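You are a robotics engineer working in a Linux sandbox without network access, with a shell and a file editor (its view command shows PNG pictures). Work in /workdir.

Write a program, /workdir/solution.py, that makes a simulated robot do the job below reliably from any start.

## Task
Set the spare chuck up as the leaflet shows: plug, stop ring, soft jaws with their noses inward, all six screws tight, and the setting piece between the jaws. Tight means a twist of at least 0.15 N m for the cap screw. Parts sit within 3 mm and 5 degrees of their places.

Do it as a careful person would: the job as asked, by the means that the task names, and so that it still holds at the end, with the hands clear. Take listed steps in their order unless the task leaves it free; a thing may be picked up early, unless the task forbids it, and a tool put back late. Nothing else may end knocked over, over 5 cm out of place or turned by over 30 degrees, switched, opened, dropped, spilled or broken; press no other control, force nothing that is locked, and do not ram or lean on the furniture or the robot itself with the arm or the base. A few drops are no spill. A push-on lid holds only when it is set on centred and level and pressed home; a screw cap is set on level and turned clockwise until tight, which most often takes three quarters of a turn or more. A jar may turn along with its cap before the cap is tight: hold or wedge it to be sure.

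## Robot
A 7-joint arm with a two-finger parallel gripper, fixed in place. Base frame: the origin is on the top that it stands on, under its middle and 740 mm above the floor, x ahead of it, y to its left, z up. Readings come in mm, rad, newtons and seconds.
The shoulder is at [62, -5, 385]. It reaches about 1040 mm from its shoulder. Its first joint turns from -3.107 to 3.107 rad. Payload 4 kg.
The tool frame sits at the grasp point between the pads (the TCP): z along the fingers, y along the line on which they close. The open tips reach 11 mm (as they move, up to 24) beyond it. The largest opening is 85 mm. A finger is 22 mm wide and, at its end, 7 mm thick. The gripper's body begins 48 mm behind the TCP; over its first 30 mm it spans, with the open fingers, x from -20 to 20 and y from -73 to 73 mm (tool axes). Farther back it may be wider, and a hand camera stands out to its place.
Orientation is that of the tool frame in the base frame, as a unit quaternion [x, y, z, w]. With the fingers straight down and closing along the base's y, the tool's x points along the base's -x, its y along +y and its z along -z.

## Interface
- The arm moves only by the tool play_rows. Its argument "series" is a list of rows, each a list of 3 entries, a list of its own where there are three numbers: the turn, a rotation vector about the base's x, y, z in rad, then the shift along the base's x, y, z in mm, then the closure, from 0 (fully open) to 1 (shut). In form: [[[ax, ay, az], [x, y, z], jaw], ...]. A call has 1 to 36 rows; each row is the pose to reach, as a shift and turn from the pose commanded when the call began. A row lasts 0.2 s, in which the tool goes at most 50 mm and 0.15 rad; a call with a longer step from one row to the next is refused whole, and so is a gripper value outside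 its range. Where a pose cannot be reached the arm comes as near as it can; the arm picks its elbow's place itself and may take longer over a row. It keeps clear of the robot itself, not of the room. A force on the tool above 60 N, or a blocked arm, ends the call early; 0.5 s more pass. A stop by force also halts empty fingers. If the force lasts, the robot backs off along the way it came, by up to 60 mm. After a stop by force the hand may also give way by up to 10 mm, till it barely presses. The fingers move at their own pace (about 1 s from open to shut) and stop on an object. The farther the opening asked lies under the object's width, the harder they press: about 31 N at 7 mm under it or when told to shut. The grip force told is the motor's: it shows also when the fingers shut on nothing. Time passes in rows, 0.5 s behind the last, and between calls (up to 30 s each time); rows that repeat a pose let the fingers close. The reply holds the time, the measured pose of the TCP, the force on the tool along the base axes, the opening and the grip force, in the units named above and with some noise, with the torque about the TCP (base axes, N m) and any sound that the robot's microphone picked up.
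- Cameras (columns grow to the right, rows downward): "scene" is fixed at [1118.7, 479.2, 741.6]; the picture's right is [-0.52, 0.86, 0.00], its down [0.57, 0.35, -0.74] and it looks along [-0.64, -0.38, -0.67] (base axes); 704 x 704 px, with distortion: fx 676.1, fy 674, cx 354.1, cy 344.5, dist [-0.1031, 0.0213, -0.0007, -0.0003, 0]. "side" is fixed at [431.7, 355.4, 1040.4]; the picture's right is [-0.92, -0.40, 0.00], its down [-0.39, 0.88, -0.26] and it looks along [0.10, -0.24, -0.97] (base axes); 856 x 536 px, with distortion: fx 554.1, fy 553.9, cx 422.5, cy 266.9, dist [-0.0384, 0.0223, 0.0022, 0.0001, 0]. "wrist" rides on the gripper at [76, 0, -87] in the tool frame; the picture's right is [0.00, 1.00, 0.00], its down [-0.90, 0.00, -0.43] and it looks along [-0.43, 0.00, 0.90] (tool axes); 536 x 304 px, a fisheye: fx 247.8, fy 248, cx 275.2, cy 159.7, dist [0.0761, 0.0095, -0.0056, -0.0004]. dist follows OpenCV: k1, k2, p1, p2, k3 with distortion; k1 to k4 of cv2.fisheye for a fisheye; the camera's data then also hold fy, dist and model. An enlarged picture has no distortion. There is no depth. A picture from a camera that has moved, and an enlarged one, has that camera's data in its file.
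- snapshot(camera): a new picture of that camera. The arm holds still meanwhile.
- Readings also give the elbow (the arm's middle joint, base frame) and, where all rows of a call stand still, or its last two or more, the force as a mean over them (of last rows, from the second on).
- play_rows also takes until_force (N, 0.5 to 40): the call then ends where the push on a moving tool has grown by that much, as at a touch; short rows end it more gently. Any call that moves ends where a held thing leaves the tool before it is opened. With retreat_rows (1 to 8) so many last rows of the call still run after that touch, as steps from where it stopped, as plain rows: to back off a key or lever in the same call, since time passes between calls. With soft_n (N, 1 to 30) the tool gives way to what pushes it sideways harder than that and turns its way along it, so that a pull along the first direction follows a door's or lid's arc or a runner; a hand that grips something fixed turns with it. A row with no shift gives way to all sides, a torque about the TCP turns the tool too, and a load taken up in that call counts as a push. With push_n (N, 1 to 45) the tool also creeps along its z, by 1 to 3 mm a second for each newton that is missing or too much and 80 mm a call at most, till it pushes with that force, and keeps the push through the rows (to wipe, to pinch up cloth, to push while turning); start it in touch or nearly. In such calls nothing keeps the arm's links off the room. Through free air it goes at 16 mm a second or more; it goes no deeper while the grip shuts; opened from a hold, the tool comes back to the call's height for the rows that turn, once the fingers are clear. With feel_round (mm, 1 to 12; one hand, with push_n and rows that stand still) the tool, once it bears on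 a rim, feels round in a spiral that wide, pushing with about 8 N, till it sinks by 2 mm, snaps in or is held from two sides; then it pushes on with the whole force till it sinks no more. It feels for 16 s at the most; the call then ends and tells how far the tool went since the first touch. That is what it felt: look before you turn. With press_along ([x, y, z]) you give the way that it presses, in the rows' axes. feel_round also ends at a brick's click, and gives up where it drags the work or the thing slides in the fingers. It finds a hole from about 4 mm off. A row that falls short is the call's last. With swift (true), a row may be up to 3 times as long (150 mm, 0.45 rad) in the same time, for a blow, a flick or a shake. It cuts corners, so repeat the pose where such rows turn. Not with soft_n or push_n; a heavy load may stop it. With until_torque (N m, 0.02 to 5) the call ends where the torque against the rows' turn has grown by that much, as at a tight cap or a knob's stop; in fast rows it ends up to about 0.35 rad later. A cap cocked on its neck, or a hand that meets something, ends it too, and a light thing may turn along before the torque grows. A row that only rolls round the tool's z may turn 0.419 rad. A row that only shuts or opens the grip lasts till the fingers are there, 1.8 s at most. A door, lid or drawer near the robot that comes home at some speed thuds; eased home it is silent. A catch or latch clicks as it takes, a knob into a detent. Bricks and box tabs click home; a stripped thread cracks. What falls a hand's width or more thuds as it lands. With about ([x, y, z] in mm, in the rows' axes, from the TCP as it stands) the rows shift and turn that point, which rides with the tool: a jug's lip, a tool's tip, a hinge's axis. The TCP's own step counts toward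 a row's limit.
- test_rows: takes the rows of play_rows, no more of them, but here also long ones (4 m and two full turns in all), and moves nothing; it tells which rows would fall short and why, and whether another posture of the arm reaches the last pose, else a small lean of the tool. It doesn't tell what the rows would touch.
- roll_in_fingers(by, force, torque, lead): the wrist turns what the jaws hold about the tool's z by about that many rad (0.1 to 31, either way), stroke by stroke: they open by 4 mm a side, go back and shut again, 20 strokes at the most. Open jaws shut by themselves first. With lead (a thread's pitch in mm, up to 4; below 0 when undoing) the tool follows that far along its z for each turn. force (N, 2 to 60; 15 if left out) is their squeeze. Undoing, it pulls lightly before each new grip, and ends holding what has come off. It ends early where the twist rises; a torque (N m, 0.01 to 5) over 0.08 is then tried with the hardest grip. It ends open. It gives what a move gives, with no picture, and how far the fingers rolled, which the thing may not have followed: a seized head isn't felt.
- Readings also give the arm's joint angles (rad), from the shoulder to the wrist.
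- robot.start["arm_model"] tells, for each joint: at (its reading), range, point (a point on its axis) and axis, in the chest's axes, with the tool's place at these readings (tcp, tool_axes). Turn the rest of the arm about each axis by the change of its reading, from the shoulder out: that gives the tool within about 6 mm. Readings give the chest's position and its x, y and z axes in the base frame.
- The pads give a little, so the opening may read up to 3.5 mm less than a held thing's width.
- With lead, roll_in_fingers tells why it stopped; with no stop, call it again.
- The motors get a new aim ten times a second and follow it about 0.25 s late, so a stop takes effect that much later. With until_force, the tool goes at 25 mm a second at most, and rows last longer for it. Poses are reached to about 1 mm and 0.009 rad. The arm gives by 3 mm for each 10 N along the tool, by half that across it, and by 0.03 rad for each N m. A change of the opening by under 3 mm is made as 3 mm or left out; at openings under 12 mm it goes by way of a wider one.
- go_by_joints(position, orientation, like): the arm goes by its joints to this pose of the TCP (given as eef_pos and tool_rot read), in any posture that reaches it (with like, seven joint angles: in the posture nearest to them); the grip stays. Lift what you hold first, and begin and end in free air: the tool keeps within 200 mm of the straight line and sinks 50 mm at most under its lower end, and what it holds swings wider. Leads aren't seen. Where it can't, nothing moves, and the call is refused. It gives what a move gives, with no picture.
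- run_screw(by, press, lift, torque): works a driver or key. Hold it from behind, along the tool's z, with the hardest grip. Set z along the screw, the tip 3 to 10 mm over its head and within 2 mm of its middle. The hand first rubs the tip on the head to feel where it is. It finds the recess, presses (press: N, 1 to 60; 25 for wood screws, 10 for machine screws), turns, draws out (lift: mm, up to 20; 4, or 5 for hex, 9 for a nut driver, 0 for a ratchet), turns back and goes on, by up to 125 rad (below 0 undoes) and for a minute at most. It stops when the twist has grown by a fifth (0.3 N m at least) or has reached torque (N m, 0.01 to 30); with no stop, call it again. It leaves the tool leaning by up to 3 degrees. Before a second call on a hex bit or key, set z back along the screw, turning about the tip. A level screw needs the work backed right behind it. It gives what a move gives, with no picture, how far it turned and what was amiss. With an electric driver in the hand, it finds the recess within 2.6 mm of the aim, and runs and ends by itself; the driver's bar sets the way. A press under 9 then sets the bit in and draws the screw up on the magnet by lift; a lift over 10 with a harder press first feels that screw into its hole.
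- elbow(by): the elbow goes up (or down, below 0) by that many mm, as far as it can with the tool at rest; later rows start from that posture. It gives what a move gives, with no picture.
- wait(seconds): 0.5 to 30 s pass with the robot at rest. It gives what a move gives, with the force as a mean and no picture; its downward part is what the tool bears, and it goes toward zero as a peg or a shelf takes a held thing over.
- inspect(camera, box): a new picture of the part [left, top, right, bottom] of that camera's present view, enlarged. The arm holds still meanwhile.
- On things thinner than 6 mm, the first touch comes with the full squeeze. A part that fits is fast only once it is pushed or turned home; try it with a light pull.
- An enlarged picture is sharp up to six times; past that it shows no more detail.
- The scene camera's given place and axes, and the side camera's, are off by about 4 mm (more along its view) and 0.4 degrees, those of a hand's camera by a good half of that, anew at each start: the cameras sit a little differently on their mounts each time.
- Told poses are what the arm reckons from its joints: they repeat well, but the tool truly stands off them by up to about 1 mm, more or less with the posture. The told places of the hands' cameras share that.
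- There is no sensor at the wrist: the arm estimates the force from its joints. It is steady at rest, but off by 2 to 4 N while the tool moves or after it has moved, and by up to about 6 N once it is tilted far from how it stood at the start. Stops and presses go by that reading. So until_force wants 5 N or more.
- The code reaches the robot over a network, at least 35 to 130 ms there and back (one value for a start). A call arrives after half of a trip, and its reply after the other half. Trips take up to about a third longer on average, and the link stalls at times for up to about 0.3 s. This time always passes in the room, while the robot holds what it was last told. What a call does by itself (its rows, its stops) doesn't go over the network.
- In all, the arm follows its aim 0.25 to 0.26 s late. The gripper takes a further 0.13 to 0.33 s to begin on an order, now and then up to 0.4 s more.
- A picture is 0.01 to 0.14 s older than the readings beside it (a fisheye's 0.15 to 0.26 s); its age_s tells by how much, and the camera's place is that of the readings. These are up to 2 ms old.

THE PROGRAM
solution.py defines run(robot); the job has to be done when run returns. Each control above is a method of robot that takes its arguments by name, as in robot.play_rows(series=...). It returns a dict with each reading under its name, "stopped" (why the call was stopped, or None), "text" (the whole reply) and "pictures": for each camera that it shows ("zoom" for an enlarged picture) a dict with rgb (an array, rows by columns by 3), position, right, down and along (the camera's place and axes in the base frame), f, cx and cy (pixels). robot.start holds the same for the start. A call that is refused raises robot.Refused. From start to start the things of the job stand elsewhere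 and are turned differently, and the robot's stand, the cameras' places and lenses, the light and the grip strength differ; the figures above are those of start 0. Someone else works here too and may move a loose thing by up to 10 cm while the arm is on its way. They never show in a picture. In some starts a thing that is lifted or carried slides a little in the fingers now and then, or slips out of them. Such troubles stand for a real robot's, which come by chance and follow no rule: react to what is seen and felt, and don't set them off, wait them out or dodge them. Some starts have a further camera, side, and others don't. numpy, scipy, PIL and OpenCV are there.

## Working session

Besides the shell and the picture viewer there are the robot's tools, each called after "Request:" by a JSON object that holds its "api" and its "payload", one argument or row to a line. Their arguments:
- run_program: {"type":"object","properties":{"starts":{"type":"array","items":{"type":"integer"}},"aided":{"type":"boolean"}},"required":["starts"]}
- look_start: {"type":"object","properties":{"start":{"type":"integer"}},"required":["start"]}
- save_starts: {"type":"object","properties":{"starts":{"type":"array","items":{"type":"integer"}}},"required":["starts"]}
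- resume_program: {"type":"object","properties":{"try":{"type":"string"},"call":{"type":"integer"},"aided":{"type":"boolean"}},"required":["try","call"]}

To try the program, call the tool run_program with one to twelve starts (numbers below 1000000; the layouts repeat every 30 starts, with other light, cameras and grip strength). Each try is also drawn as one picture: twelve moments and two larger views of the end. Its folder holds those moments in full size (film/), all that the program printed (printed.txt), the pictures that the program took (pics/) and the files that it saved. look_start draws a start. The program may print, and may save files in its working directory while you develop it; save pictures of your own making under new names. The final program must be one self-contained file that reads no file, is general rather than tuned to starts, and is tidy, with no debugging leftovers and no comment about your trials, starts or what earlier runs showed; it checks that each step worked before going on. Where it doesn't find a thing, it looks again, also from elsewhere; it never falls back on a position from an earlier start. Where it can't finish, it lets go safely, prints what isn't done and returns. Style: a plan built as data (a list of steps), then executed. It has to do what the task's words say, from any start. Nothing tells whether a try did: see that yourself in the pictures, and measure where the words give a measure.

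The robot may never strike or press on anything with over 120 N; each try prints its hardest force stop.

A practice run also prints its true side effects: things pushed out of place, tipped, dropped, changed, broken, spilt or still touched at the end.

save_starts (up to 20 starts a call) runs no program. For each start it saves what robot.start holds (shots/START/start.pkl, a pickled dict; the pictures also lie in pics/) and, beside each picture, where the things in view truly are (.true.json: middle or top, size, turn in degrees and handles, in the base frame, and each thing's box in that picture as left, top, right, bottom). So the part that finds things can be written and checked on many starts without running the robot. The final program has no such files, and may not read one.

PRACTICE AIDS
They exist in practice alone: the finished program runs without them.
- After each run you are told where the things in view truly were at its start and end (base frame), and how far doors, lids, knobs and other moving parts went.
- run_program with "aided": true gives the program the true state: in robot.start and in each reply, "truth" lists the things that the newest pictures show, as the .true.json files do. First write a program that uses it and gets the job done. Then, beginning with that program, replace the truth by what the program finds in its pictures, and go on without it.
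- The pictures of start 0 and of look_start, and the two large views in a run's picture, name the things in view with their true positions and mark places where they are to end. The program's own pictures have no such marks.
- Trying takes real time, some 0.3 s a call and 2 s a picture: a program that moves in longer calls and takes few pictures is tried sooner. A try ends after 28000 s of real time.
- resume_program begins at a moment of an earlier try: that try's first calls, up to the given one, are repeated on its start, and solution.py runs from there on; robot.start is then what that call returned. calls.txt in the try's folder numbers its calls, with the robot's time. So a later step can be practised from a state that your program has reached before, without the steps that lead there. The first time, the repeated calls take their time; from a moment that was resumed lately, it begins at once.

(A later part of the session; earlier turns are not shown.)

```bash
cd /workdir && cat src/e_finding.py src/f_planning.py
```

```text
# ---------------------------------------------------------------- finding things

BENCH_TINT = np.array([0.25, -0.28])               # log(red / green), log(blue / green)
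TINTS = {"bench": (0, 0), "steel": (-0.24, 0.27), "blue": (-0.66, 0.74), "red": (1.1, -0.1),
         "orange": (0.43, -0.48), "brass": (-0.04, -0.53), "other": (-0.55, 0.1)}
COLOURS = [*TINTS, "black"]

Sighting = namedtuple("Sighting", "stance pose score")


def colour_map(view):
    """Names each pixel's colour, judged against the bench's in the same picture."""
    light = np.log(cv2.GaussianBlur(view.rgb.astype(np.float32), (0, 0), 0.8) + 4)
    tints = light[..., [0, 2]] - light[..., 1:2]
    bench, brightness = BENCH_TINT, np.log(95)
    for window in (0.12, 0.08):
        near = np.linalg.norm(tints - bench, axis=2) < window
        if near.mean() > 0.03:
            bench, brightness = np.median(tints[near], axis=0), np.median(light[..., 1][near])
    names = np.argmin([np.linalg.norm(tints - bench - tint, axis=2) for tint in TINTS.values()], axis=0)
    dark = np.isin(names, [COLOURS.index("steel"), COLOURS.index("other")]) & (light[..., 1] < brightness - 0.3)
    return np.where(dark, COLOURS.index("black"), names)


def share(view, points, colour):
    """Which part of the points, along their last but one axis, has that colour in the picture."""
    pixels = view.project(points)
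    columns, rows = np.moveaxis(np.clip(pixels.round(), 0, view.size - 1).astype(int), -1, 0)
    shown = view.shows(pixels, 0)
    return ((view.colours[rows, columns] == COLOURS.index(colour)) & shown).sum(axis=-1) / np.maximum(shown.sum(axis=-1), 0.6 * shown.shape[-1])


def colour_score(view, stance, places, yaw):
    """How well the colours fit the thing standing on the bench at each of the places."""
    top, rim, ground = (places[:, None] + points @ rot(yaw * Z).T for points in (stance.top, stance.rim, stance.ground))
    return share(view, top, stance.colour) * (1 - share(view, rim, stance.colour)) * np.minimum(share(view, ground, "bench") / 0.3, 1)


def in_sight(view, points, screens):
    return view.shows(view.project(points)) & unhidden(points, view.eye, [*view.screens, *screens])


def yaws(stance, step):
    span = 2 * np.pi / stance.turns
    return np.linspace(0, span, max(1, round(span / step)), endpoint=False)


def under_colour(view, colour, height, step, centre, reach):
    """Places on the bench, near the centre, over which that colour would lie if it were at that height."""
    pixels = np.argwhere(view.colours[::2, ::2] == COLOURS.index(colour))[:, ::-1] * 2.0
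    places = np.unique((view.on_plane(pixels, height) / step).round(), axis=0) * (step, step, 0)
    return places[np.linalg.norm((places - centre)[:, :2], axis=1) < reach]


def colour_peaks(view, stance, centre, reach, screens):
    """Level poses at which the colours suggest the thing, the likeliest first."""
    step, height = stance.half.min() / 3, stance.top[:, 2].mean()
    places = under_colour(view, stance.colour, height, step, centre, reach)
    places = places[in_sight(view, places + height * Z, screens)]
    if not len(places):
        return []
    turns = yaws(stance, 15 * DEG)
    scores = np.array([colour_score(view, stance, places, yaw) for yaw in turns])
    best, peaks = scores.max(axis=0), []
    while len(peaks) < 8 and best.max() > 0.25:
        at = best.argmax()
        peaks.append(level(*places[at], turns[scores[:, at].argmax()]))
        best[np.linalg.norm(places - places[at], axis=1) < 1.2 * stance.half.max()] = 0
    return peaks


def pin_down(view, stance, guess, reach, screens=(), turning=True):
    """The best fit of a resting thing's edges within some reach of a guessed level pose."""
    blur = max(0.8, reach / 6, 1.5 / view.scale(guess[:3, 3]))
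    turns = yaws(stance, min(2 * blur / stance.half.max(), 0.2)) if turning else [0.0]
    guesses = best_guesses(view, stance.shape, [guess @ level(0, 0, 0, yaw) @ stance.rest for yaw in turns],
                           grid(X, Y, reach, blur / 1.5), blur, screens, keep=4)
    fits = [refine([view], stance.shape, start, screens=screens) for start in guesses]
    return max(fits, key=lambda fit: fit.quality, default=Fit(guess @ stance.rest, 0.0))


def footing(stance, place):
    """The level pose on the bench under a resting thing."""
    frame = place @ inverse(stance.rest)
    return level(*frame[:2, 3], 0, heading(frame[:3, 0]))


def sightings(view, stance, centre, reach, screens=()):
    """Where the picture shows things in this stance, the surest first."""
    found = []
    for peak in colour_peaks(view, stance, centre, reach, screens):
        fit = pin_down(view, stance, peak, 0.6 * stance.half.min() + 3, screens)
        foot = footing(stance, fit.pose)
        score = fit.quality * colour_score(view, stance, foot[None, :3, 3], heading(foot[:3, 0]))[0]
        found.append(Sighting(stance, fit.pose, score))
    return sorted(found, key=lambda sighting: -sighting.score)


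def find_leaflet(view, centre):
    """The leaflet's pose and how well its drawings and its lower edge fit there."""
    anchor = LEAFLET_SPOTS[0][1][0]
    places = under_colour(view, "brass", anchor[2], 4, centre, 600)
    best = Fit(None, 0.0)
    for yaw in np.arange(0, 360, 1.5) * DEG if len(places) else ():
        origins = places - rot(yaw * Z) @ (anchor * (1, 1, 0))
        scores = np.prod([(share(view, origins[:, None] + spots @ rot(yaw * Z).T, colour) + 0.2) / 1.2
                          for colour, spots in LEAFLET_SPOTS], axis=0)
        if scores.max() > best.quality:
            best = Fit(level(*origins[scores.argmax()], yaw), scores.max())
    return best


def fit_in_fingers(view, shape, expected, tool):
    """Fits a held thing, which may have slid and turned in the plane of the pads."""
    across, closing, along = tool[:3, :3].T
    guesses = [turned(expected, degrees * DEG * closing, carry(tool, 15 * Z)) for degrees in np.arange(-16, 16.1, 2)]
    guesses = [expected, *best_guesses(view, shape, guesses, grid(across, along, 10, 1.0), 1.2, keep=2)]
    fits = [refine([view], shape, guess, np.array([3, 0.5, 3, 0.01, 0.1, 0.01]), tool[:3, :3]) for guess in guesses]
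    return max(fits, key=lambda fit: fit.quality + 0.08 * (fit is fits[0]))

# ---------------------------------------------------------------- what stands where, and how to take hold of it

STAND_OFF = 45.0                                   # from where the hand looks at a thing to where it grips it
TILTS = [sign * degrees * DEG for degrees in (6, 12, 18, 24, 30, 38, 46, 54) for sign in (1, -1)] + [0.0]

# A way to hold a thing: the tool's pose in the thing's frame, the width gripped, the opening to come in with,
# and a rank that is higher for a poorer hold.
Hold = namedtuple("Hold", "tool width opening rank")

# Where a thing is to go: it is guided over the last `entry` mm and let go `drop` mm over its place.
# `turns` counts the turns about the vertical that are as good as this one.
Seat = namedtuple("Seat", "shape place turns entry drop")


def variants(seat):
    return [turned(seat.place, 2 * np.pi * k / seat.turns * Z, carry(seat.place, seat.shape.middle * Z)) for k in range(seat.turns)]


@functools.cache
def holds(stance):
    """All ways to hold a thing that rests like this; the pads close level and may lean along their width."""
    found = []
    for (rank, grip), tilt in itertools.product(enumerate(stance.grips), TILTS):
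        sine, cosine = abs(np.sin(tilt)), np.cos(tilt)
        from_end = max((grip.depth - 11 * sine) / cosine, 0.6 * grip.depth)
        off_middle = np.sign(tilt) * (11 - (grip.depth - from_end * cosine) / max(sine, 1e-6))
        for way in grip.ways or np.arange(24) * 15 * DEG:
            axes = hand_axes(way - np.pi / 2, tilt)
            tool = pose(carry(stance.rest, grip.point) + axes @ (off_middle, 0, from_end - tip_reach(grip.width)), axes)
            opening = min(grip.width + (9 if grip.width < 15 else 14), 85)
            found.append(Hold(inverse(stance.rest) @ tool, grip.width, opening, 2 * rank))
    return found


def backed(tool, distance):
    return shifted(tool, -distance * tool[:3, 2])


def strain(linkage, tool):
    """How awkward a pose is for the arm; infinite where it is out of reach."""
    joints = linkage.posture(tool)
    if joints is None:
        return np.inf
    tilt = angle_between(-Z, tool[:3, 2]) * (1.3 if tool[2, 0] > 0 else 1)
    return tilt / (8 * DEG) + 8 * max(0.6 - joints[3], joints[3] - 2.48, 0) + 0.3 * abs(joints[6]) + abs(joints[2])


def crowding(linkage, stations, bodies):
    """How tight it is for the hand at these (pose, opening); infinite where it does not fit or reach."""
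    hand = np.vstack([carry(tool, hand_points(opening)) for tool, opening in stations])
    if hand[:, 2].min() < 1 or any(linkage.posture(tool) is None for tool, _ in stations[1:]):
        return np.inf
    room = clearance(hand, bodies, 10)
    return (10 - room) ** 2 / 25 if room > 0.8 else np.inf


def cheapest(options, rough_cost, further_cost):
    """The option with the least sum of two costs, or None; the second is only worked out where it can matter."""
    best, least = None, np.inf
    for cost, option in sorted(((rough_cost(option), option) for option in options), key=lambda entry: entry[0]):
        if cost >= least:
            break
        cost += further_cost(option)
        if cost < least:
            best, least = option, cost
    return best


def best_variant(linkage, seat, hold, bodies):
    """The turn of the seat that is handiest with this hold, or None."""
    def tool(place, height):
        return shifted(place, (seat.drop + height) * Z) @ hold.tool

    return cheapest(variants(seat), lambda place: strain(linkage, tool(place, 0)), lambda place: crowding(
        linkage, [(tool(place, 0), hold.width), (tool(place, 0), hold.width + 7), (tool(place, STAND_OFF), hold.width + 7)], bodies))


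def choose_hold(linkage, sighting, seat, bodies, near):
    """The handiest hold that also serves the seat, or None; holds turned like the pose `near` are preferred."""
    def rough_cost(hold):
        tool = sighting.pose @ hold.tool
        return hold.rank + strain(linkage, tool) + 0.5 * min(gap(tool, near)[1], 1)

    def further_cost(hold):
        tool = sighting.pose @ hold.tool
        cost = crowding(linkage, [(tool, hold.opening), (tool, hold.width), (backed(tool, 15), hold.opening),
                                  (backed(tool, STAND_OFF), hold.opening), (shifted(tool, 40 * Z), hold.width)], bodies)
        return cost if cost < np.inf and best_variant(linkage, seat, hold, bodies) is not None else np.inf

    return cheapest(holds(sighting.stance), rough_cost, further_cost)


class Bench:
    """What is known of the things on the bench."""

    def __init__(self):
        self.fixed = [Solid(corners) for corners in ROBOT_STAND]
        self.fitted = []
        self.loose = []

    def bodies(self, without=()):
        others = [seen for seen in self.loose if not any(seen is left_out for left_out in without)]
        return self.fixed + self.fitted + [body for seen in others for body in seen.stance.shape.bodies(seen.pose)]

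    def known(self, name):
        """The sightings of things with this name: upright ones first, then the surest."""
        found = [seen for seen in self.loose if seen.stance.name == name]
        return sorted(found, key=lambda seen: (seen.score < 0.4, not seen.stance.upright, -seen.score))

    def forget(self, sighting):
        self.loose = [seen for seen in self.loose if seen is not sighting]

    def note(self, sighting):
        """Takes in a sighting, unless a surer one fills its place."""
        def middle(seen):
            return carry(seen.pose, seen.stance.shape.middle)[:2]

        rivals = [seen for seen in self.loose
                  if np.linalg.norm(middle(seen) - middle(sighting)) < 0.8 * (seen.stance.half.min() + sighting.stance.half.min())]
        if all(seen.score < sighting.score for seen in rivals):
            self.loose = [seen for seen in self.loose if not any(seen is rival for rival in rivals)] + [sighting]

    def scan(self, view, stances, centre):
        for stance in stances:
            for sighting in sightings(view, stance, centre, 600, self.bodies(without=self.known(stance.name))):
                if sighting.score > 0.3 and clearance(carry(sighting.pose, [stance.shape.middle]), self.fixed) > 2:
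                    self.note(sighting)
```

```bash
cd /workdir && cat src/g_job.py src/x_dev.py hooks.py
```

```text
# ---------------------------------------------------------------- handling

Load = namedtuple("Load", "stance hold")


class Handler:
    """Finds, takes, carries and sets down things."""

    def __init__(self, robot):
        self.arm, self.bench = Arm(robot), Bench()
        self.home = self.arm.aim
        self.chuck = None
        self.load = None
        self.spare_holes = []

    @property
    def held(self):
        """The pose of what the fingers hold."""
        return self.arm.tool @ inverse(self.load.hold.tool)

    def check_grip(self):
        if self.load and self.arm.opening < self.load.hold.width - 4:
            name, self.load = self.load.stance.name, None
            raise Trouble(f"the {name} slipped out of the fingers")

    def expect_free(self, stopped):
        """Checks that a move met nothing and lost nothing."""
        if stopped:
            self.arm.rest()
        self.check_grip()
        if stopped:
            raise Trouble(f"the arm was stopped: {stopped}")

    def outline(self):
        """Points all over the hand and its load, in the tool frame."""
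        points = hand_points(self.arm.opening)
        if self.load:
            points = np.vstack([points, carry(inverse(self.load.hold.tool), self.load.stance.shape.points[::3])])
        return points

    def raised(self, tool, height):
        """The pose drawn back until the hand and its load are at that height, or None if that cannot be done."""
        points, bodies, linkage = self.outline(), self.bench.bodies(), self.arm.linkage
        rise = height - carry(tool, points)[:, 2].min()
        if rise <= 0:
            return tool
        inward = unit((linkage.shoulder - tool[:3, 3]) * (1, 1, 0))
        room = min(clearance(carry(tool, points), bodies) - 1, 5)
        for way in (-tool[:3, 2], Z, Z + 0.5 * inward, Z - 0.5 * inward):
            path = [shifted(tool, share * rise * way / max(way[2], 0.3)) for share in (0.25, 0.5, 0.75, 1)]
            if all(linkage.posture(step) is not None and clearance(carry(step, points), bodies) > room for step in path):
                return path[-1]
        return None

    def free_between(self, start, end):
        """Whether a move by the joints between two poses keeps clear of everything."""
        arm, linkage, points, bodies = self.arm, self.arm.linkage, self.outline(), self.bench.bodies()
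        first, last = arm.joints, linkage.posture(end)
        if linkage.posture(arm.aim) is not None and linkage.posture(start) is not None:
            first = first + wrap(linkage.posture(start) - linkage.posture(arm.aim))
        error = start[:3, 3] - linkage.forward(first)[:3, 3]
        for share in np.linspace(0, 1, 21):
            hand = carry(shifted(linkage.forward(first + share * (last - first)), (1 - share) * error), points)
            if clearance(hand, bodies) < 14 or hand[:, 2].min() < 48:
                return False
        return True

    def travel(self, goal, rests=0):
        """Goes to a pose, over whatever stands between."""
        arm = self.arm
        for height in (0, 60, 100, 135, 180, 230, 290):
            start, end = self.raised(arm.aim, height), self.raised(goal, height)
            if start is not None and end is not None and arm.linkage.posture(end) is not None and self.free_between(start, end):
                if start is not arm.aim:
                    self.expect_free(arm.move(start))
                self.expect_free(arm.swing_to(end, arm.linkage.posture(end)))
                if end is not goal:
                    self.expect_free(arm.move(goal, rests=rests))
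                return
        raise Trouble("there is no free way for the hand")

    def overlook(self, point):
        """A wide picture of the bench round a point, from the hand's camera; None if the arm cannot get there."""
        arm, options = self.arm, []
        for tilt, yaw in itertools.product((25, 10, 40, -5), range(0, 360, 30)):
            camera = pose(axes=hand_axes(yaw * DEG, tilt * DEG)) @ arm.mount
            tool = pose(point - 340 * camera[:3, 2], camera[:3, :3]) @ inverse(arm.mount)
            joints = arm.linkage.posture(tool, spare=15)
            if joints is not None and clearance(carry(tool, hand_points(85)), self.bench.bodies(), 30) >= 30:
                options.append((np.abs(joints - arm.joints).max() + abs(tilt - 25) / 20, tool))
        if not options:
            return None
        self.travel(min(options, key=lambda option: option[0])[1])
        arm.grip(85)
        return arm.look(point, 200)

    def lookouts(self, point):
        """Ever further pictures in which to look for a thing that was last known to be at the point."""
        arm, middle = self.arm, self.chuck[:3, 3]
        yield self.overlook(point * (1, 1, 0))
        self.travel(self.home)
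        for camera in arm.corrections:
            yield arm.snapshot(camera)
        outward = heading(middle - arm.linkage.shoulder)
        for bearing in (0, 50, 110, 160, 200, 250, 310):
            yield self.overlook(middle + 270 * towards(outward + bearing * DEG))

    def candidates(self, name):
        """Sightings of the thing, for as long as more can be found."""
        known = self.bench.known(name)
        views = self.lookouts((known[0].pose if known else self.chuck)[:3, 3])
        while True:
            while self.bench.known(name):
                yield self.bench.known(name)[0]
            view = next((view for view in views if view), None)
            if view is None:
                raise Trouble(f"no {name} was found")
            self.bench.scan(view, [stance for stance in STANCES if stance.name == name], self.chuck[:3, 3])

    def examine(self, sighting):
        """A close look at a sighting, which is corrected, or dropped if the thing is not there."""
        stance, shape = sighting.stance, sighting.stance.shape
        view = self.arm.look(carry(sighting.pose, shape.middle), shape.radius + 18)
        self.bench.forget(sighting)
        fit = pin_down(view, stance, footing(stance, sighting.pose), min(stance.half.min() + 1, 14), self.bench.bodies())
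        top = carry(fit.pose @ inverse(stance.rest), stance.top)
        if fit.quality < 0.35 or share(view, top, stance.colour) < 0.3:
            return None
        found = Sighting(stance, fit.pose, 1.0 + fit.quality)
        self.bench.note(found)
        return found

    def approach(self, sighting, seat):
        """Brings the open hand over a thing. Gives its exact sighting, a hold and the seat served, or None."""
        arm = self.arm
        for looks in range(4):
            hold = choose_hold(arm.linkage, sighting, seat, self.bench.bodies(without=[sighting]), arm.aim)
            if hold is None:
                break
            stand_off = backed(sighting.pose @ hold.tool, STAND_OFF)
            distance, angle = gap(arm.aim, stand_off)
            if looks and distance < 20 and angle < 20 * DEG:
                return sighting, hold, seat
            arm.closure = 1 - hold.opening / 85
            self.travel(stand_off, rests=1)
            if abs(arm.opening - hold.opening) > 3:
                arm.grip(hold.opening)
            sighting = self.examine(sighting)
            if sighting is None:
                return None
        self.bench.forget(sighting)
        return None

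    def take(self, sighting, hold):
        arm, stance = self.arm, sighting.stance
        tool = sighting.pose @ hold.tool
        if abs(arm.opening - hold.opening) > 3:
            arm.grip(hold.opening)
        if gap(arm.aim, backed(tool, STAND_OFF))[1] > 3 * DEG:
            self.expect_free(arm.move(backed(tool, STAND_OFF)))
        touched = arm.feel_to(backed(tool, 32), tool)
        if not touched:
            arm.grip(0)
        if touched or not -3.5 < arm.opening - hold.width < 2:
            arm.grip(hold.opening)
            arm.move(backed(tool, STAND_OFF))
            raise Trouble(f"the fingers did not get hold of the {stance.name}")
        self.bench.forget(sighting)
        self.load = Load(stance, hold)
        self.expect_free(arm.move(shifted(tool, (48 if stance.name == "key" else 30) * Z), speed=75))

    def fetch(self, name, seat):
        """Gets a thing of that name into the fingers, held so that it can be put on the seat."""
        if self.load:
            return
        for sighting in self.candidates(name):
            found = self.approach(sighting, seat)
            if found:
                self.take(*found[:2])
                return

    def check_hold(self):
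        """Measures how the thing lies in the fingers."""
        arm, shape = self.arm, self.load.stance.shape
        view = arm.look(carry(self.held, shape.middle), shape.radius + 12)
        self.check_grip()
        fit = fit_in_fingers(view, shape, self.held, arm.tool)
        if shape is not SCREW and shape is not KEY:
            self.load = self.load._replace(hold=self.load.hold._replace(tool=inverse(fit.pose) @ arm.tool))

    def set_down(self, seat):
        """Puts what the fingers hold on the seat and lets go. Gives the pose meant."""
        arm, name = self.arm, self.load.stance.name
        place = best_variant(arm.linkage, seat, self.load.hold, self.bench.bodies())
        if place is None:
            raise Trouble(f"the {name} is not held so that it can be set down")

        def over(height, offset=(0, 0, 0)):
            tool = shifted(place, height * Z) @ self.load.hold.tool
            return shifted(tool, rot(heading(tool[:3, 1]) * Z) @ offset)

        self.travel(over(seat.entry + 12), rests=1)
        self.check_hold()
        for offset in ((0, 0, 0), (0, 1.2, 0), (0, -1.2, 0), (1, 0, 0), (-1, 0, 0), (0, 2.4, 0), (0, -2.4, 0)):
            arm.feel_to(over(seat.entry + 7, offset), over(seat.drop or -2.5, offset), force=10)
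            self.check_grip()
            if (self.held - place)[2, 3] < seat.drop + 3:
                break
            self.expect_free(arm.move(over(seat.entry + 7, offset)))
        else:
            raise Trouble(f"the {name} does not go into its place")
        opening, self.load = self.load.hold.width + 7, None
        arm.grip(opening)
        self.expect_free(arm.move(shifted(arm.aim, STAND_OFF * Z), rests=1))
        return place


# ---------------------------------------------------------------- the job

HEAD_LOOSE, HEAD_TIGHT = 111.3, 105.7              # heights of a screw's head, dropped in and tight
SOCKET, PITCH = 4.4, 1.25
TIGHTENING_TORQUE = 0.4


class Job(Handler):

    def survey(self):
        arm, bench = self.arm, self.bench
        views = {camera: View(arm.cameras[camera]) for camera in arm.corrections}
        seen = sightings(views["scene"], CHUCK_BODY, np.zeros(3), 1000)
        if not seen:
            raise Trouble("the chuck is not in sight")
        middle = seen[0].pose[:3, 3] * (1, 1, 0)
        leaflet = max((find_leaflet(view, middle) for view in views.values()), key=lambda fit: fit.quality)
        bench.fixed.append(LEAFLET.at(leaflet.pose))

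        outward, close_views = heading(middle - arm.linkage.shoulder), []
        for bearing in sorted((-60, -140, -220, -300), reverse=arm.joints[6] > 0):
            self.travel(pose(middle + 175 * Z, hand_axes(outward + bearing * DEG)))
            close_views.append(arm.look(middle + 75 * Z, 100))
            if len(close_views) == 1:
                self.chuck = pin_down(close_views[0], WHOLE_CHUCK, level(*middle), 22).pose
                middle = self.chuck[:3, 3] * (1, 1, 0)
        self.chuck, arm.mount, quality = calibrate(close_views, self.chuck, arm.mount)
        if quality < 0.5:
            raise Trouble("the chuck could not be measured")

        for camera, view in views.items():
            fit = pin_down(view, WHOLE_CHUCK, footing(WHOLE_CHUCK, self.chuck), 18, bench.fixed, turning=False)
            if fit.quality > 0.4:
                arm.corrections[camera] = (self.chuck - fit.pose)[:3, 3]
                view.pose = shifted(view.pose, arm.corrections[camera])
        view = views["scene"]
        plate = pin_down(view, BASE_PLATE, level(*middle), 3, bench.fixed).pose
        bench.fixed += CHUCK.bodies(self.chuck) + PLATE.bodies(plate)[:1]
        block, stand = (sightings(view, stance, middle, 600, bench.fixed)[0].pose for stance in FIXTURES)
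        bench.fixed += BLOCK.bodies(block) + KEY_STAND.bodies(stand)
        for x, y in BLOCK_HOLES:
            bench.note(Sighting(SCREW_IN_BLOCK, block @ level(x, y, HOLE_FLOOR), 0.5))
        bench.scan(view, [stance for stance in STANCES if stance.name != "screw"], middle)
        self.heads = {}

    def fit_part(self, name, seat):
        seat = seat._replace(place=self.chuck @ seat.place)
        self.fetch(name, seat)
        place = self.set_down(seat)
        view = self.arm.look(carry(place, seat.shape.middle), seat.shape.radius + 12)
        fit = refine([view], seat.shape, place, np.array([2, 2, 1, 0.02, 0.02, 0.05]), screens=self.bench.bodies())
        self.bench.fitted += seat.shape.bodies(place)

    def take_key(self):
        self.key_seat = Seat(KEY, self.bench.known("key")[0].pose, 2, 34, 0)
        self.fetch("key", self.key_seat)
        self.key_seat = self.key_seat._replace(place=level(*(self.arm.aim @ inverse(self.load.hold.tool))[:2, 3], HOLE_FLOOR, heading(self.held[:3, 0])))
        self.sight_key()

    def sight_key(self):
        """Measures how the key lies in the fingers: from the side, half a turn apart, so that the camera's errors cancel."""
        arm, tip = self.arm, carry(self.chuck, 135 * Z)
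        across = heading(camera_pose(arm.cameras["scene"])[:3, 3] - tip) + np.pi / 2

        def poses(yaw):
            return sorted((self.key_at(tip, yaw + half) for half in (0, np.pi)), key=lambda tool: gap(tool, arm.aim)[1])

        yaw = cheapest(across + np.array([0, 25, -25]) * DEG, lambda yaw: 10 * abs(yaw - across),
                       lambda yaw: sum(strain(arm.linkage, tool) for tool in poses(yaw)))
        measured = []
        for tool in poses(yaw):
            self.travel(tool)
            view = arm.look(carry(self.held, 55 * Z), 75, "scene")
            view.screens = hand_screens(arm.opening, arm.tool)
            fit = fit_in_fingers(view, KEY, self.held, arm.tool)
            if fit.quality < 0.3:
                raise Trouble("the key cannot be made out in the fingers")
            measured.append(inverse(fit.pose) @ arm.tool)
        self.load = self.load._replace(hold=self.load.hold._replace(tool=between(*measured, 0.5)))

    def return_key(self):
        self.set_down(self.key_seat)
        self.bench.fitted += KEY.bodies(self.key_seat.place)

    def key_at(self, tip, yaw):
        """The tool's pose that holds the key upright with its tip there."""
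        return level(*tip, yaw) @ self.load.hold.tool

    def tap(self, head, yaw):
        """Lowers the key on a screw's head; gives how far its tip went below that."""
        arm = self.arm
        self.expect_free(arm.move(self.key_at(head + 3 * Z, yaw), rests=1))
        arm.feel_to(self.key_at(head - (SOCKET + 3) * Z, yaw), force=6, speed=15)
        self.check_grip()
        return head[2] - self.held[2, 3]

    def engage(self, head, yaw):
        """Finds the socket by taps; gives the key's yaw in it."""
        for step in (0, 10, -10, 20, -20, 30, 5, -5, 15, -15, 25, -25):
            depth = self.tap(head, yaw + step * DEG)
            if depth > 2.8:
                return yaw + step * DEG
            self.expect_free(self.arm.move(shifted(self.arm.aim, (depth + 3) * Z)))
        raise Trouble("the key does not find the socket")

    def tighten(self, spot):
        arm = self.arm
        head = carry(self.chuck, (*spot, self.heads.get(spot, HEAD_LOOSE)))
        yaw = heading(head - arm.linkage.shoulder) + np.pi - heading(-self.load.hold.tool[:3, 0])
        self.travel(self.key_at(head + 18 * Z, yaw))
        for stroke in np.array([150] + 8 * [294]) * DEG:
            yaw = self.engage(head, yaw)
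            floor = head * (1, 1, 0) + self.held[2, 3] * Z
            turns = np.linspace(0, stroke, int(np.ceil(stroke / 0.145)) + 1)[1:]
            stopped = arm.play([self.key_at(floor - PITCH * turn / (2 * np.pi) * Z, yaw - turn) for turn in turns], until_torque=TIGHTENING_TORQUE)
            self.check_grip()
            head[2] = self.heads[spot] = self.held[2, 3] + SOCKET
            if stopped and head[2] < HEAD_TIGHT + 1.2:
                self.expect_free(arm.move(shifted(arm.aim, 25 * Z), speed=60))
                return
            yaw = heading(self.held[:3, 0]) if stopped else yaw - stroke
            lifted = shifted(arm.aim, (SOCKET + 4) * Z)
            back = 0 if stopped else 300 * DEG
            self.expect_free(arm.play([lifted] * 2 + [lifted @ level(0, 0, 0, -turn) for turn in np.linspace(0, back, 14)[1:]]))
            yaw += back + 6 * DEG
        raise Trouble("the screw does not get tight")

    def withdraw(self):
        self.expect_free(self.arm.move(self.raised(self.arm.aim, 230)))


JAW_PLACES = [level(0, 0, 0, third) @ level(JAW_RADIUS, 0, MASTER_TOP) for third in THIRDS]
SCREW_SPOTS = [tuple(carry(place, (x, 0, 0))[:2]) for place in JAW_PLACES for x in JAW_HOLES]

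Step = namedtuple("Step", "what action arguments")
PLAN = [
    Step("find and measure the chuck", Job.survey, ()),
    Step("put the plug in the bore", Job.fit_part, ("plug", Seat(PLUG, level(0, 0, 54), 24, 16, 0))),
    Step("put the stop ring on the plug", Job.fit_part, ("stop ring", Seat(RING, level(0, 0, FACE), 24, 14, 5))),
    *[Step(f"set soft jaw {number}, nose inward", Job.fit_part, ("soft jaw", Seat(JAW, place, 1, 3, 0)))
      for number, place in enumerate(JAW_PLACES, 1)],
    *[Step(f"put in screw {number}", Job.fit_part, ("screw", Seat(SCREW, level(*spot, HEAD_LOOSE - 33), 24, 29, 7)))
      for number, spot in enumerate(SCREW_SPOTS, 1)],
    Step("take the key", Job.take_key, ()),
    *[Step(f"tighten screw {number}", Job.tighten, (spot,)) for number, spot in enumerate(SCREW_SPOTS, 1)],
    Step("put the key back in its stand", Job.return_key, ()),
    Step("put the setting piece between the jaws", Job.fit_part, ("setting piece", Seat(PIECE, level(0, 0, 86), 24, 21, 0))),
    Step("take the hand clear", Job.withdraw, ()),
]


def run(robot):
    job = Job(robot)
    for index, step in enumerate(PLAN):
        for _ in range(3):
            try:
                step.action(job, *step.arguments)
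                break
            except Trouble as trouble:
                print(f"Trying to {step.what}: {trouble}.")
        else:
            print("Not done:", "; ".join(left.what for left in PLAN[index:]))
            return
    print("The chuck is set up.")

# dev hooks
import pickle, time, sys
np.set_printoptions(precision=2, suppress=True, linewidth=190)
_count = [0]
def overlay(v, sh, T, screens=(), k=1.0):
    im = cv2.resize((255*(v.rgb[:, :, ::-1]/255.)**.7).astype(np.uint8), None, fx=k, fy=k, interpolation=cv2.INTER_CUBIC)
    for u in (v.project(carry(T, sh.visible(T, v.eye, [*v.screens, *screens])[0]))+.5)*k-.5:
        cv2.circle(im, tuple(int(x) for x in np.clip(np.round(u), -9999, 9999)), 1, (0, 255, 0), -1)
    return im
def show(tag, v, sh, T, screens=()):
    _count[0] += 1
    cv2.imwrite('o%03d_%s.jpg' % (_count[0], tag.replace(' ', '_')), overlay(v, sh, T, screens))
    return _count[0]
def brief(T): return '%s rv%s' % (T[:3, 3].round(2), np.degrees(rotvec(T[:3, :3])).round(1))
def hand(T): return '%s yaw%.0f tilt%.0f' % (T[:3, 3].round(1), np.degrees(heading(T[:3, 1])) - 90, np.degrees(np.arcsin(-T[2, 0])))
SHAPES = {id(v): k for k, v in list(globals().items()) if isinstance(v, Shape)}

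# dev run hooks
_calls = [0]; _fits = []; _job = [None]
_call = Arm.call
def call(self, control, aim, **a):
    r = _call(self, control, aim, **a); g = self.reading; _calls[0] += 1
    extra = [l for l in g['text'].split('\n') if any(w in l.lower() for w in ('sound', 'hear', 'thud', 'click', 'crack'))]
    print('    #%d t%.1f %s%s %s e%s F%s Mz%.2f w%.1f q3,7%s %s %s' % (_calls[0], g['time_s'], control[:4], len(a.get('series', ())) or '', hand(self.tool), (self.tool - aim)[:3, 3].round(1), g['force'], g['moment'][2], g['grip_width'], self.joints[[2, 6]].round(1), (r or '')[:140], extra or ''))
    return r
Arm.call = call
_view = Arm.view
def view(self, picture, camera):
    _calls[0] += 1; v = _view(self, picture, camera); v.n = _calls[0]; return v
Arm.view = view
def keep(tag, v, sh, guess, fit, screens):
    n = show('%s_%s' % (tag, SHAPES.get(id(sh))), v, sh, fit.pose, screens); a = _job[0].arm
    R = a.tool[:3, :3] if tag in ('check_hold', 'sight_key') else np.eye(3)
    print('  o%03d %s %s q%.2f at %s d%s dr%s' % (n, tag, SHAPES.get(id(sh)), fit.quality, brief(fit.pose), R.T @ (carry(fit.pose, sh.middle) - carry(guess, sh.middle)), np.degrees(R.T @ rotvec(fit.pose[:3, :3] @ guess[:3, :3].T)).round(1)))
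    if hasattr(v, 'n'):
        _fits.append(dict(tag=tag, shape=SHAPES.get(id(sh)), jpg=cv2.imencode('.png', v.rgb)[1], pose=v.pose, focal=v.focal, centre=v.centre, tool=a.tool, opening=a.opening, guess=guess, fit=tuple(fit), n=v.n))
_refine = refine
def refine(views, shape, guess, *a, **k):
    fit = _refine(views, shape, guess, *a, **k); who = sys._getframe(1).f_code.co_name
    if who not in ('<listcomp>', 'pin_down', '<genexpr>', 'fit_in_fingers'): keep(who, views[0], shape, guess, fit, k.get('screens', ()))
    return fit
_pin = pin_down
def pin_down(view, stance, guess, reach, screens=(), **k):
    fit = _pin(view, stance, guess, reach, screens, **k); who = sys._getframe(1).f_code.co_name
    if who != 'sightings':
        keep(who, view, stance.shape, guess @ stance.rest, fit, screens)
        if who == 'examine': print('     colour %.2f' % share(view, carry(fit.pose @ inverse(stance.rest), stance.top), stance.colour))
    return fit
_fif = fit_in_fingers
def fit_in_fingers(view, shape, expected, tool):
    fit = _fif(view, shape, expected, tool); keep(sys._getframe(1).f_code.co_name, view, shape, expected, fit, ()); return fit
_cal = calibrate
def calibrate(*a):
    r = _cal(*a); print('  chuck', brief(r[0]), 'mount', brief(r[1]), 'q%.2f' % r[2]); return r
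_scan = Bench.scan
def scan(self, view, stances, *a):
    t = time.process_time(); _scan(self, view, stances, *a)
    print('  scan %.1fs' % (time.process_time() - t), ['%s %s %.2f' % (s.stance.name, s.pose[:2, 3].round(), s.score) for s in self.loose if s.stance is not SCREW_IN_BLOCK])
Bench.scan = scan
_tap = Job.tap
def tap(self, head, yaw):
    d = _tap(self, head, yaw); print('  tap head %s yaw %.0f depth %.1f' % (head, np.degrees(yaw), d)); return d
Job.tap = tap
_named = {k: v for k, v in list(globals().items()) if isinstance(v, (Shape, Stance))}
_named.update({'%s%d' % (k, i): s for k in ('STANCES', 'FIXTURES') for i, s in enumerate(globals()[k])})
_ids = {id(v): k for k, v in _named.items()}
_classes = {k: v for k, v in list(globals().items()) if isinstance(v, type) and v.__module__ == __name__}
class _P(pickle.Pickler):
    def persistent_id(self, o):
        if type(o).__name__ == 'Robot': return 'robot'
        if isinstance(o, type) and _classes.get(o.__name__) is o: return 'class ' + o.__name__
        return _ids.get(id(o))
def logged(step):
    def action(job, *a):
        _job[0] = job; print('== %s  (call %d, t %.0f, wall %.0f)' % (step.what, _calls[0], job.arm.reading['time_s'], time.time() - _t0))
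        with open('state%03d.pkl' % _calls[0], 'wb') as f: _P(f).dump((step.what, job))
        step.action(job, *a)
    return step._replace(action=action)
_t0 = time.time()
if 'SKIP' in globals(): PLAN = [s for s in PLAN if not any(w in s.what for w in SKIP)]
PLAN = [logged(s) for s in PLAN]
_run = run
def run(robot):
    global PLAN, Job
    if 'RESUME' in globals():
        class U(pickle.Unpickler):
            def persistent_load(self, k): return robot if k == 'robot' else _classes[k[6:]] if k.startswith('class ') else _named[k]
        what, job = U(open('/workdir/runs/%s/state%03d.pkl' % RESUME, 'rb')).load(); _calls[0] = RESUME[1]
        PLAN = PLAN[[s.what for s in PLAN].index(what):]; Job = lambda robot: job
    try: _run(robot)
    finally: pickle.dump(_fits, open('fits.pkl', 'wb')); print('wall', time.time() - _t0, 'cpu', time.process_time())
```

```bash
cd /workdir && ls runs | tail -20 && grep -n "==\|tap\|sight_key\|Trying" runs/015_start2/printed.txt | sed -n 1,200p | cut -c1-200
```

```text
003_start0
004_start0
005_start0
006_start0
007_start0
008_start0
009_start0
010_start0
011_start0
012_start0
013_start0
014_start0
015_start1
015_start2
1:== find and measure the chuck  (call 0, t 0, wall 0)
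16:== put the plug in the bore  (call 12, t 26, wall 33)
33:== put the stop ring on the plug  (call 27, t 63, wall 64)
49:== set soft jaw 1, nose inward  (call 41, t 86, wall 92)
65:== set soft jaw 2, nose inward  (call 55, t 108, wall 124)
81:== set soft jaw 3, nose inward  (call 69, t 130, wall 155)
98:== put in screw 1  (call 84, t 152, wall 184)
115:== put in screw 2  (call 99, t 176, wall 211)
131:== put in screw 3  (call 113, t 197, wall 239)
147:== put in screw 4  (call 127, t 218, wall 265)
163:== put in screw 5  (call 141, t 237, wall 286)
179:== put in screw 6  (call 155, t 256, wall 305)
195:== take the key  (call 169, t 275, wall 324)
206:  o039 sight_key KEY q0.77 at [410.31 324.94 133.3 ] rv[-0.1  0.3 -4.7] d[0.24 0.02 1.99] dr[-0.  -0.2 -0.3]
209:  o040 sight_key KEY q0.79 at [410.92 325.51 132.93] rv[  0.9  -0.2 174.8] d[-0.7  -0.03  1.97] dr[-0.   0.4 -0.1]
210:== tighten screw 1  (call 182, t 302, wall 348)
214:  tap head [422.64 369.69 111.37] yaw 46 depth 2.6
218:  tap head [422.64 369.69 111.37] yaw 56 depth 2.9
223:  tap head [422.64 369.69 112.52] yaw 212 depth 7.7
228:  tap head [422.64 369.69 108.42] yaw 224 depth 4.7
233:  tap head [422.64 369.69 107.62] yaw 236 depth 4.7
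238:  tap head [422.64 369.69 106.42] yaw 248 depth 4.5
243:  tap head [422.64 369.69 105.22] yaw 260 depth 4.6
248:  tap head [422.64 369.69 104.22] yaw 272 depth 4.4
251:== tighten screw 2  (call 214, t 417, wall 448)
257:  tap head [429.97 396.72 111.42] yaw 47 depth 2.4
261:  tap head [429.97 396.72 111.42] yaw 57 depth 2.6
265:  tap head [429.97 396.72 111.42] yaw 37 depth 2.4
269:  tap head [429.97 396.72 111.42] yaw 67 depth 2.8
273:  tap head [429.97 396.72 111.42] yaw 27 depth 2.7
277:  tap head [429.97 396.72 111.42] yaw 77 depth 6.1
282:  tap head [429.97 396.72 109.22] yaw 233 depth 4.7
287:  tap head [429.97 396.72 108.12] yaw 245 depth 4.6
292:  tap head [429.97 396.72 107.22] yaw 257 depth 4.6
297:  tap head [429.97 396.72 106.02] yaw 269 depth 4.6
302:  tap head [429.97 396.72 105.12] yaw 281 depth 1.2
306:  tap head [429.97 396.72 105.12] yaw 291 depth 1.1
310:  tap head [429.97 396.72 105.12] yaw 271 depth 0.9
314:  tap head [429.97 396.72 105.12] yaw 301 depth 0.7
318:  tap head [429.97 396.72 105.12] yaw 261 depth -0.2
322:  tap head [429.97 396.72 105.12] yaw 311 depth 1.2
326:  tap head [429.97 396.72 105.12] yaw 286 depth 0.8
330:  tap head [429.97 396.72 105.12] yaw 276 depth 0.2
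334:  tap head [429.97 396.72 105.12] yaw 296 depth -0.4
338:  tap head [429.97 396.72 105.12] yaw 266 depth 1.1
342:  tap head [429.97 396.72 105.12] yaw 306 depth 1.3
346:  tap head [429.97 396.72 105.12] yaw 256 depth 4.7
351:  tap head [429.97 396.72 104.12] yaw 268 depth 4.5
354:== tighten screw 3  (call 293, t 592, wall 579)
360:  tap head [366.14 313.52 111.22] yaw 46 depth 2.1
364:  tap head [366.14 313.52 111.22] yaw 56 depth 2.3
368:  tap head [366.14 313.52 111.22] yaw 36 depth 2.4
372:  tap head [366.14 313.52 111.22] yaw 66 depth 2.5
376:  tap head [366.14 313.52 111.22] yaw 26 depth 2.4
380:  tap head [366.14 313.52 111.22] yaw 76 depth 6.1
385:  tap head [366.14 313.52 109.22] yaw 232 depth 4.9
390:  tap head [366.14 313.52 108.22] yaw 244 depth 4.7
395:  tap head [366.14 313.52 107.22] yaw 256 depth 4.7
400:  tap head [366.14 313.52 106.02] yaw 268 depth 4.7
405:  tap head [366.14 313.52 105.02] yaw 280 depth 4.5
410:  tap head [366.14 313.52 104.12] yaw 292 depth 4.5
413:== tighten screw 4  (call 339, t 722, wall 666)
419:  tap head [339.07 306.35 111.17] yaw 48 depth 2.2
423:  tap head [339.07 306.35 111.17] yaw 58 depth 2.3
427:  tap head [339.07 306.35 111.17] yaw 38 depth 2.4
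431:  tap head [339.07 306.35 111.17] yaw 68 depth 2.4
435:  tap head [339.07 306.35 111.17] yaw 28 depth 2.5
439:  tap head [339.07 306.35 111.17] yaw 78 depth 5.9
444:  tap head [339.07 306.35 109.22] yaw 234 depth 4.8
449:  tap head [339.07 306.35 108.22] yaw 246 depth 4.6
454:  tap head [339.07 306.35 107.32] yaw 258 depth 4.7
459:  tap head [339.07 306.35 106.32] yaw 270 depth 4.7
464:  tap head [339.07 306.35 105.32] yaw 282 depth 4.6
469:  tap head [339.07 306.35 104.12] yaw 294 depth 4.6
472:== tighten screw 5  (call 385, t 854, wall 754)
478:  tap head [443.04 292.67 111.31] yaw 38 depth 2.2
482:  tap head [443.04 292.67 111.31] yaw 48 depth 1.9
486:  tap head [443.04 292.67 111.31] yaw 28 depth 2.3
490:  tap head [443.04 292.67 111.31] yaw 58 depth 2.1
494:  tap head [443.04 292.67 111.31] yaw 18 depth 5.9
499:  tap head [443.04 292.67 109.32] yaw 174 depth 4.5
504:  tap head [443.04 292.67 108.32] yaw 186 depth 4.8
509:  tap head [443.04 292.67 107.32] yaw 198 depth 4.4
514:  tap head [443.04 292.67 106.32] yaw 210 depth 4.4
519:  tap head [443.04 292.67 105.42] yaw 222 depth 4.7
524:  tap head [443.04 292.67 104.52] yaw 234 depth 4.6
527:== tighten screw 6  (call 428, t 983, wall 853)
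533:  tap head [462.78 272.82 111.31] yaw 34 depth 2.0
537:  tap head [462.78 272.82 111.31] yaw 44 depth 2.2
541:  tap head [462.78 272.82 111.31] yaw 24 depth 2.0
545:  tap head [462.78 272.82 111.31] yaw 54 depth 2.6
549:  tap head [462.78 272.82 111.31] yaw 14 depth 2.0
553:  tap head [462.78 272.82 111.31] yaw 64 depth 5.8
558:  tap head [462.78 272.82 109.42] yaw 220 depth 4.5
563:  tap head [462.78 272.82 108.42] yaw 232 depth 4.6
568:  tap head [462.78 272.82 107.52] yaw 244 depth 4.8
573:  tap head [462.78 272.82 106.42] yaw 256 depth 4.5
578:  tap head [462.78 272.82 105.62] yaw 268 depth 4.4
583:  tap head [462.78 272.82 104.42] yaw 280 depth 0.7
587:  tap head [462.78 272.82 104.42] yaw 290 depth -0.4
591:  tap head [462.78 272.82 104.42] yaw 270 depth -0.5
595:  tap head [462.78 272.82 104.42] yaw 300 depth -0.4
599:  tap head [462.78 272.82 104.42] yaw 260 depth 0.9
603:  tap head [462.78 272.82 104.42] yaw 310 depth -0.5
607:  tap head [462.78 272.82 104.42] yaw 285 depth -0.6
611:  tap head [462.78 272.82 104.42] yaw 275 depth -0.3
615:  tap head [462.78 272.82 104.42] yaw 295 depth -0.7
619:  tap head [462.78 272.82 104.42] yaw 265 depth 0.5
623:  tap head [462.78 272.82 104.42] yaw 305 depth -0.4
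627:  tap head [462.78 272.82 104.42] yaw 255 depth -0.5
629:Trying to tighten screw 6: the key does not find the socket.
630:== tighten screw 6  (call 506, t 1151, wall 986)
636:  tap head [462.79 272.82 104.43] yaw 34 depth 2.5
640:  tap head [462.79 272.82 104.43] yaw 44 depth 4.2
643:== put the key back in its stand  (call 516, t 1170, wall 1001)
651:== put the setting piece between the jaws  (call 523, t 1181, wall 1010)
667:== take the hand clear  (call 537, t 1202, wall 1027)
```

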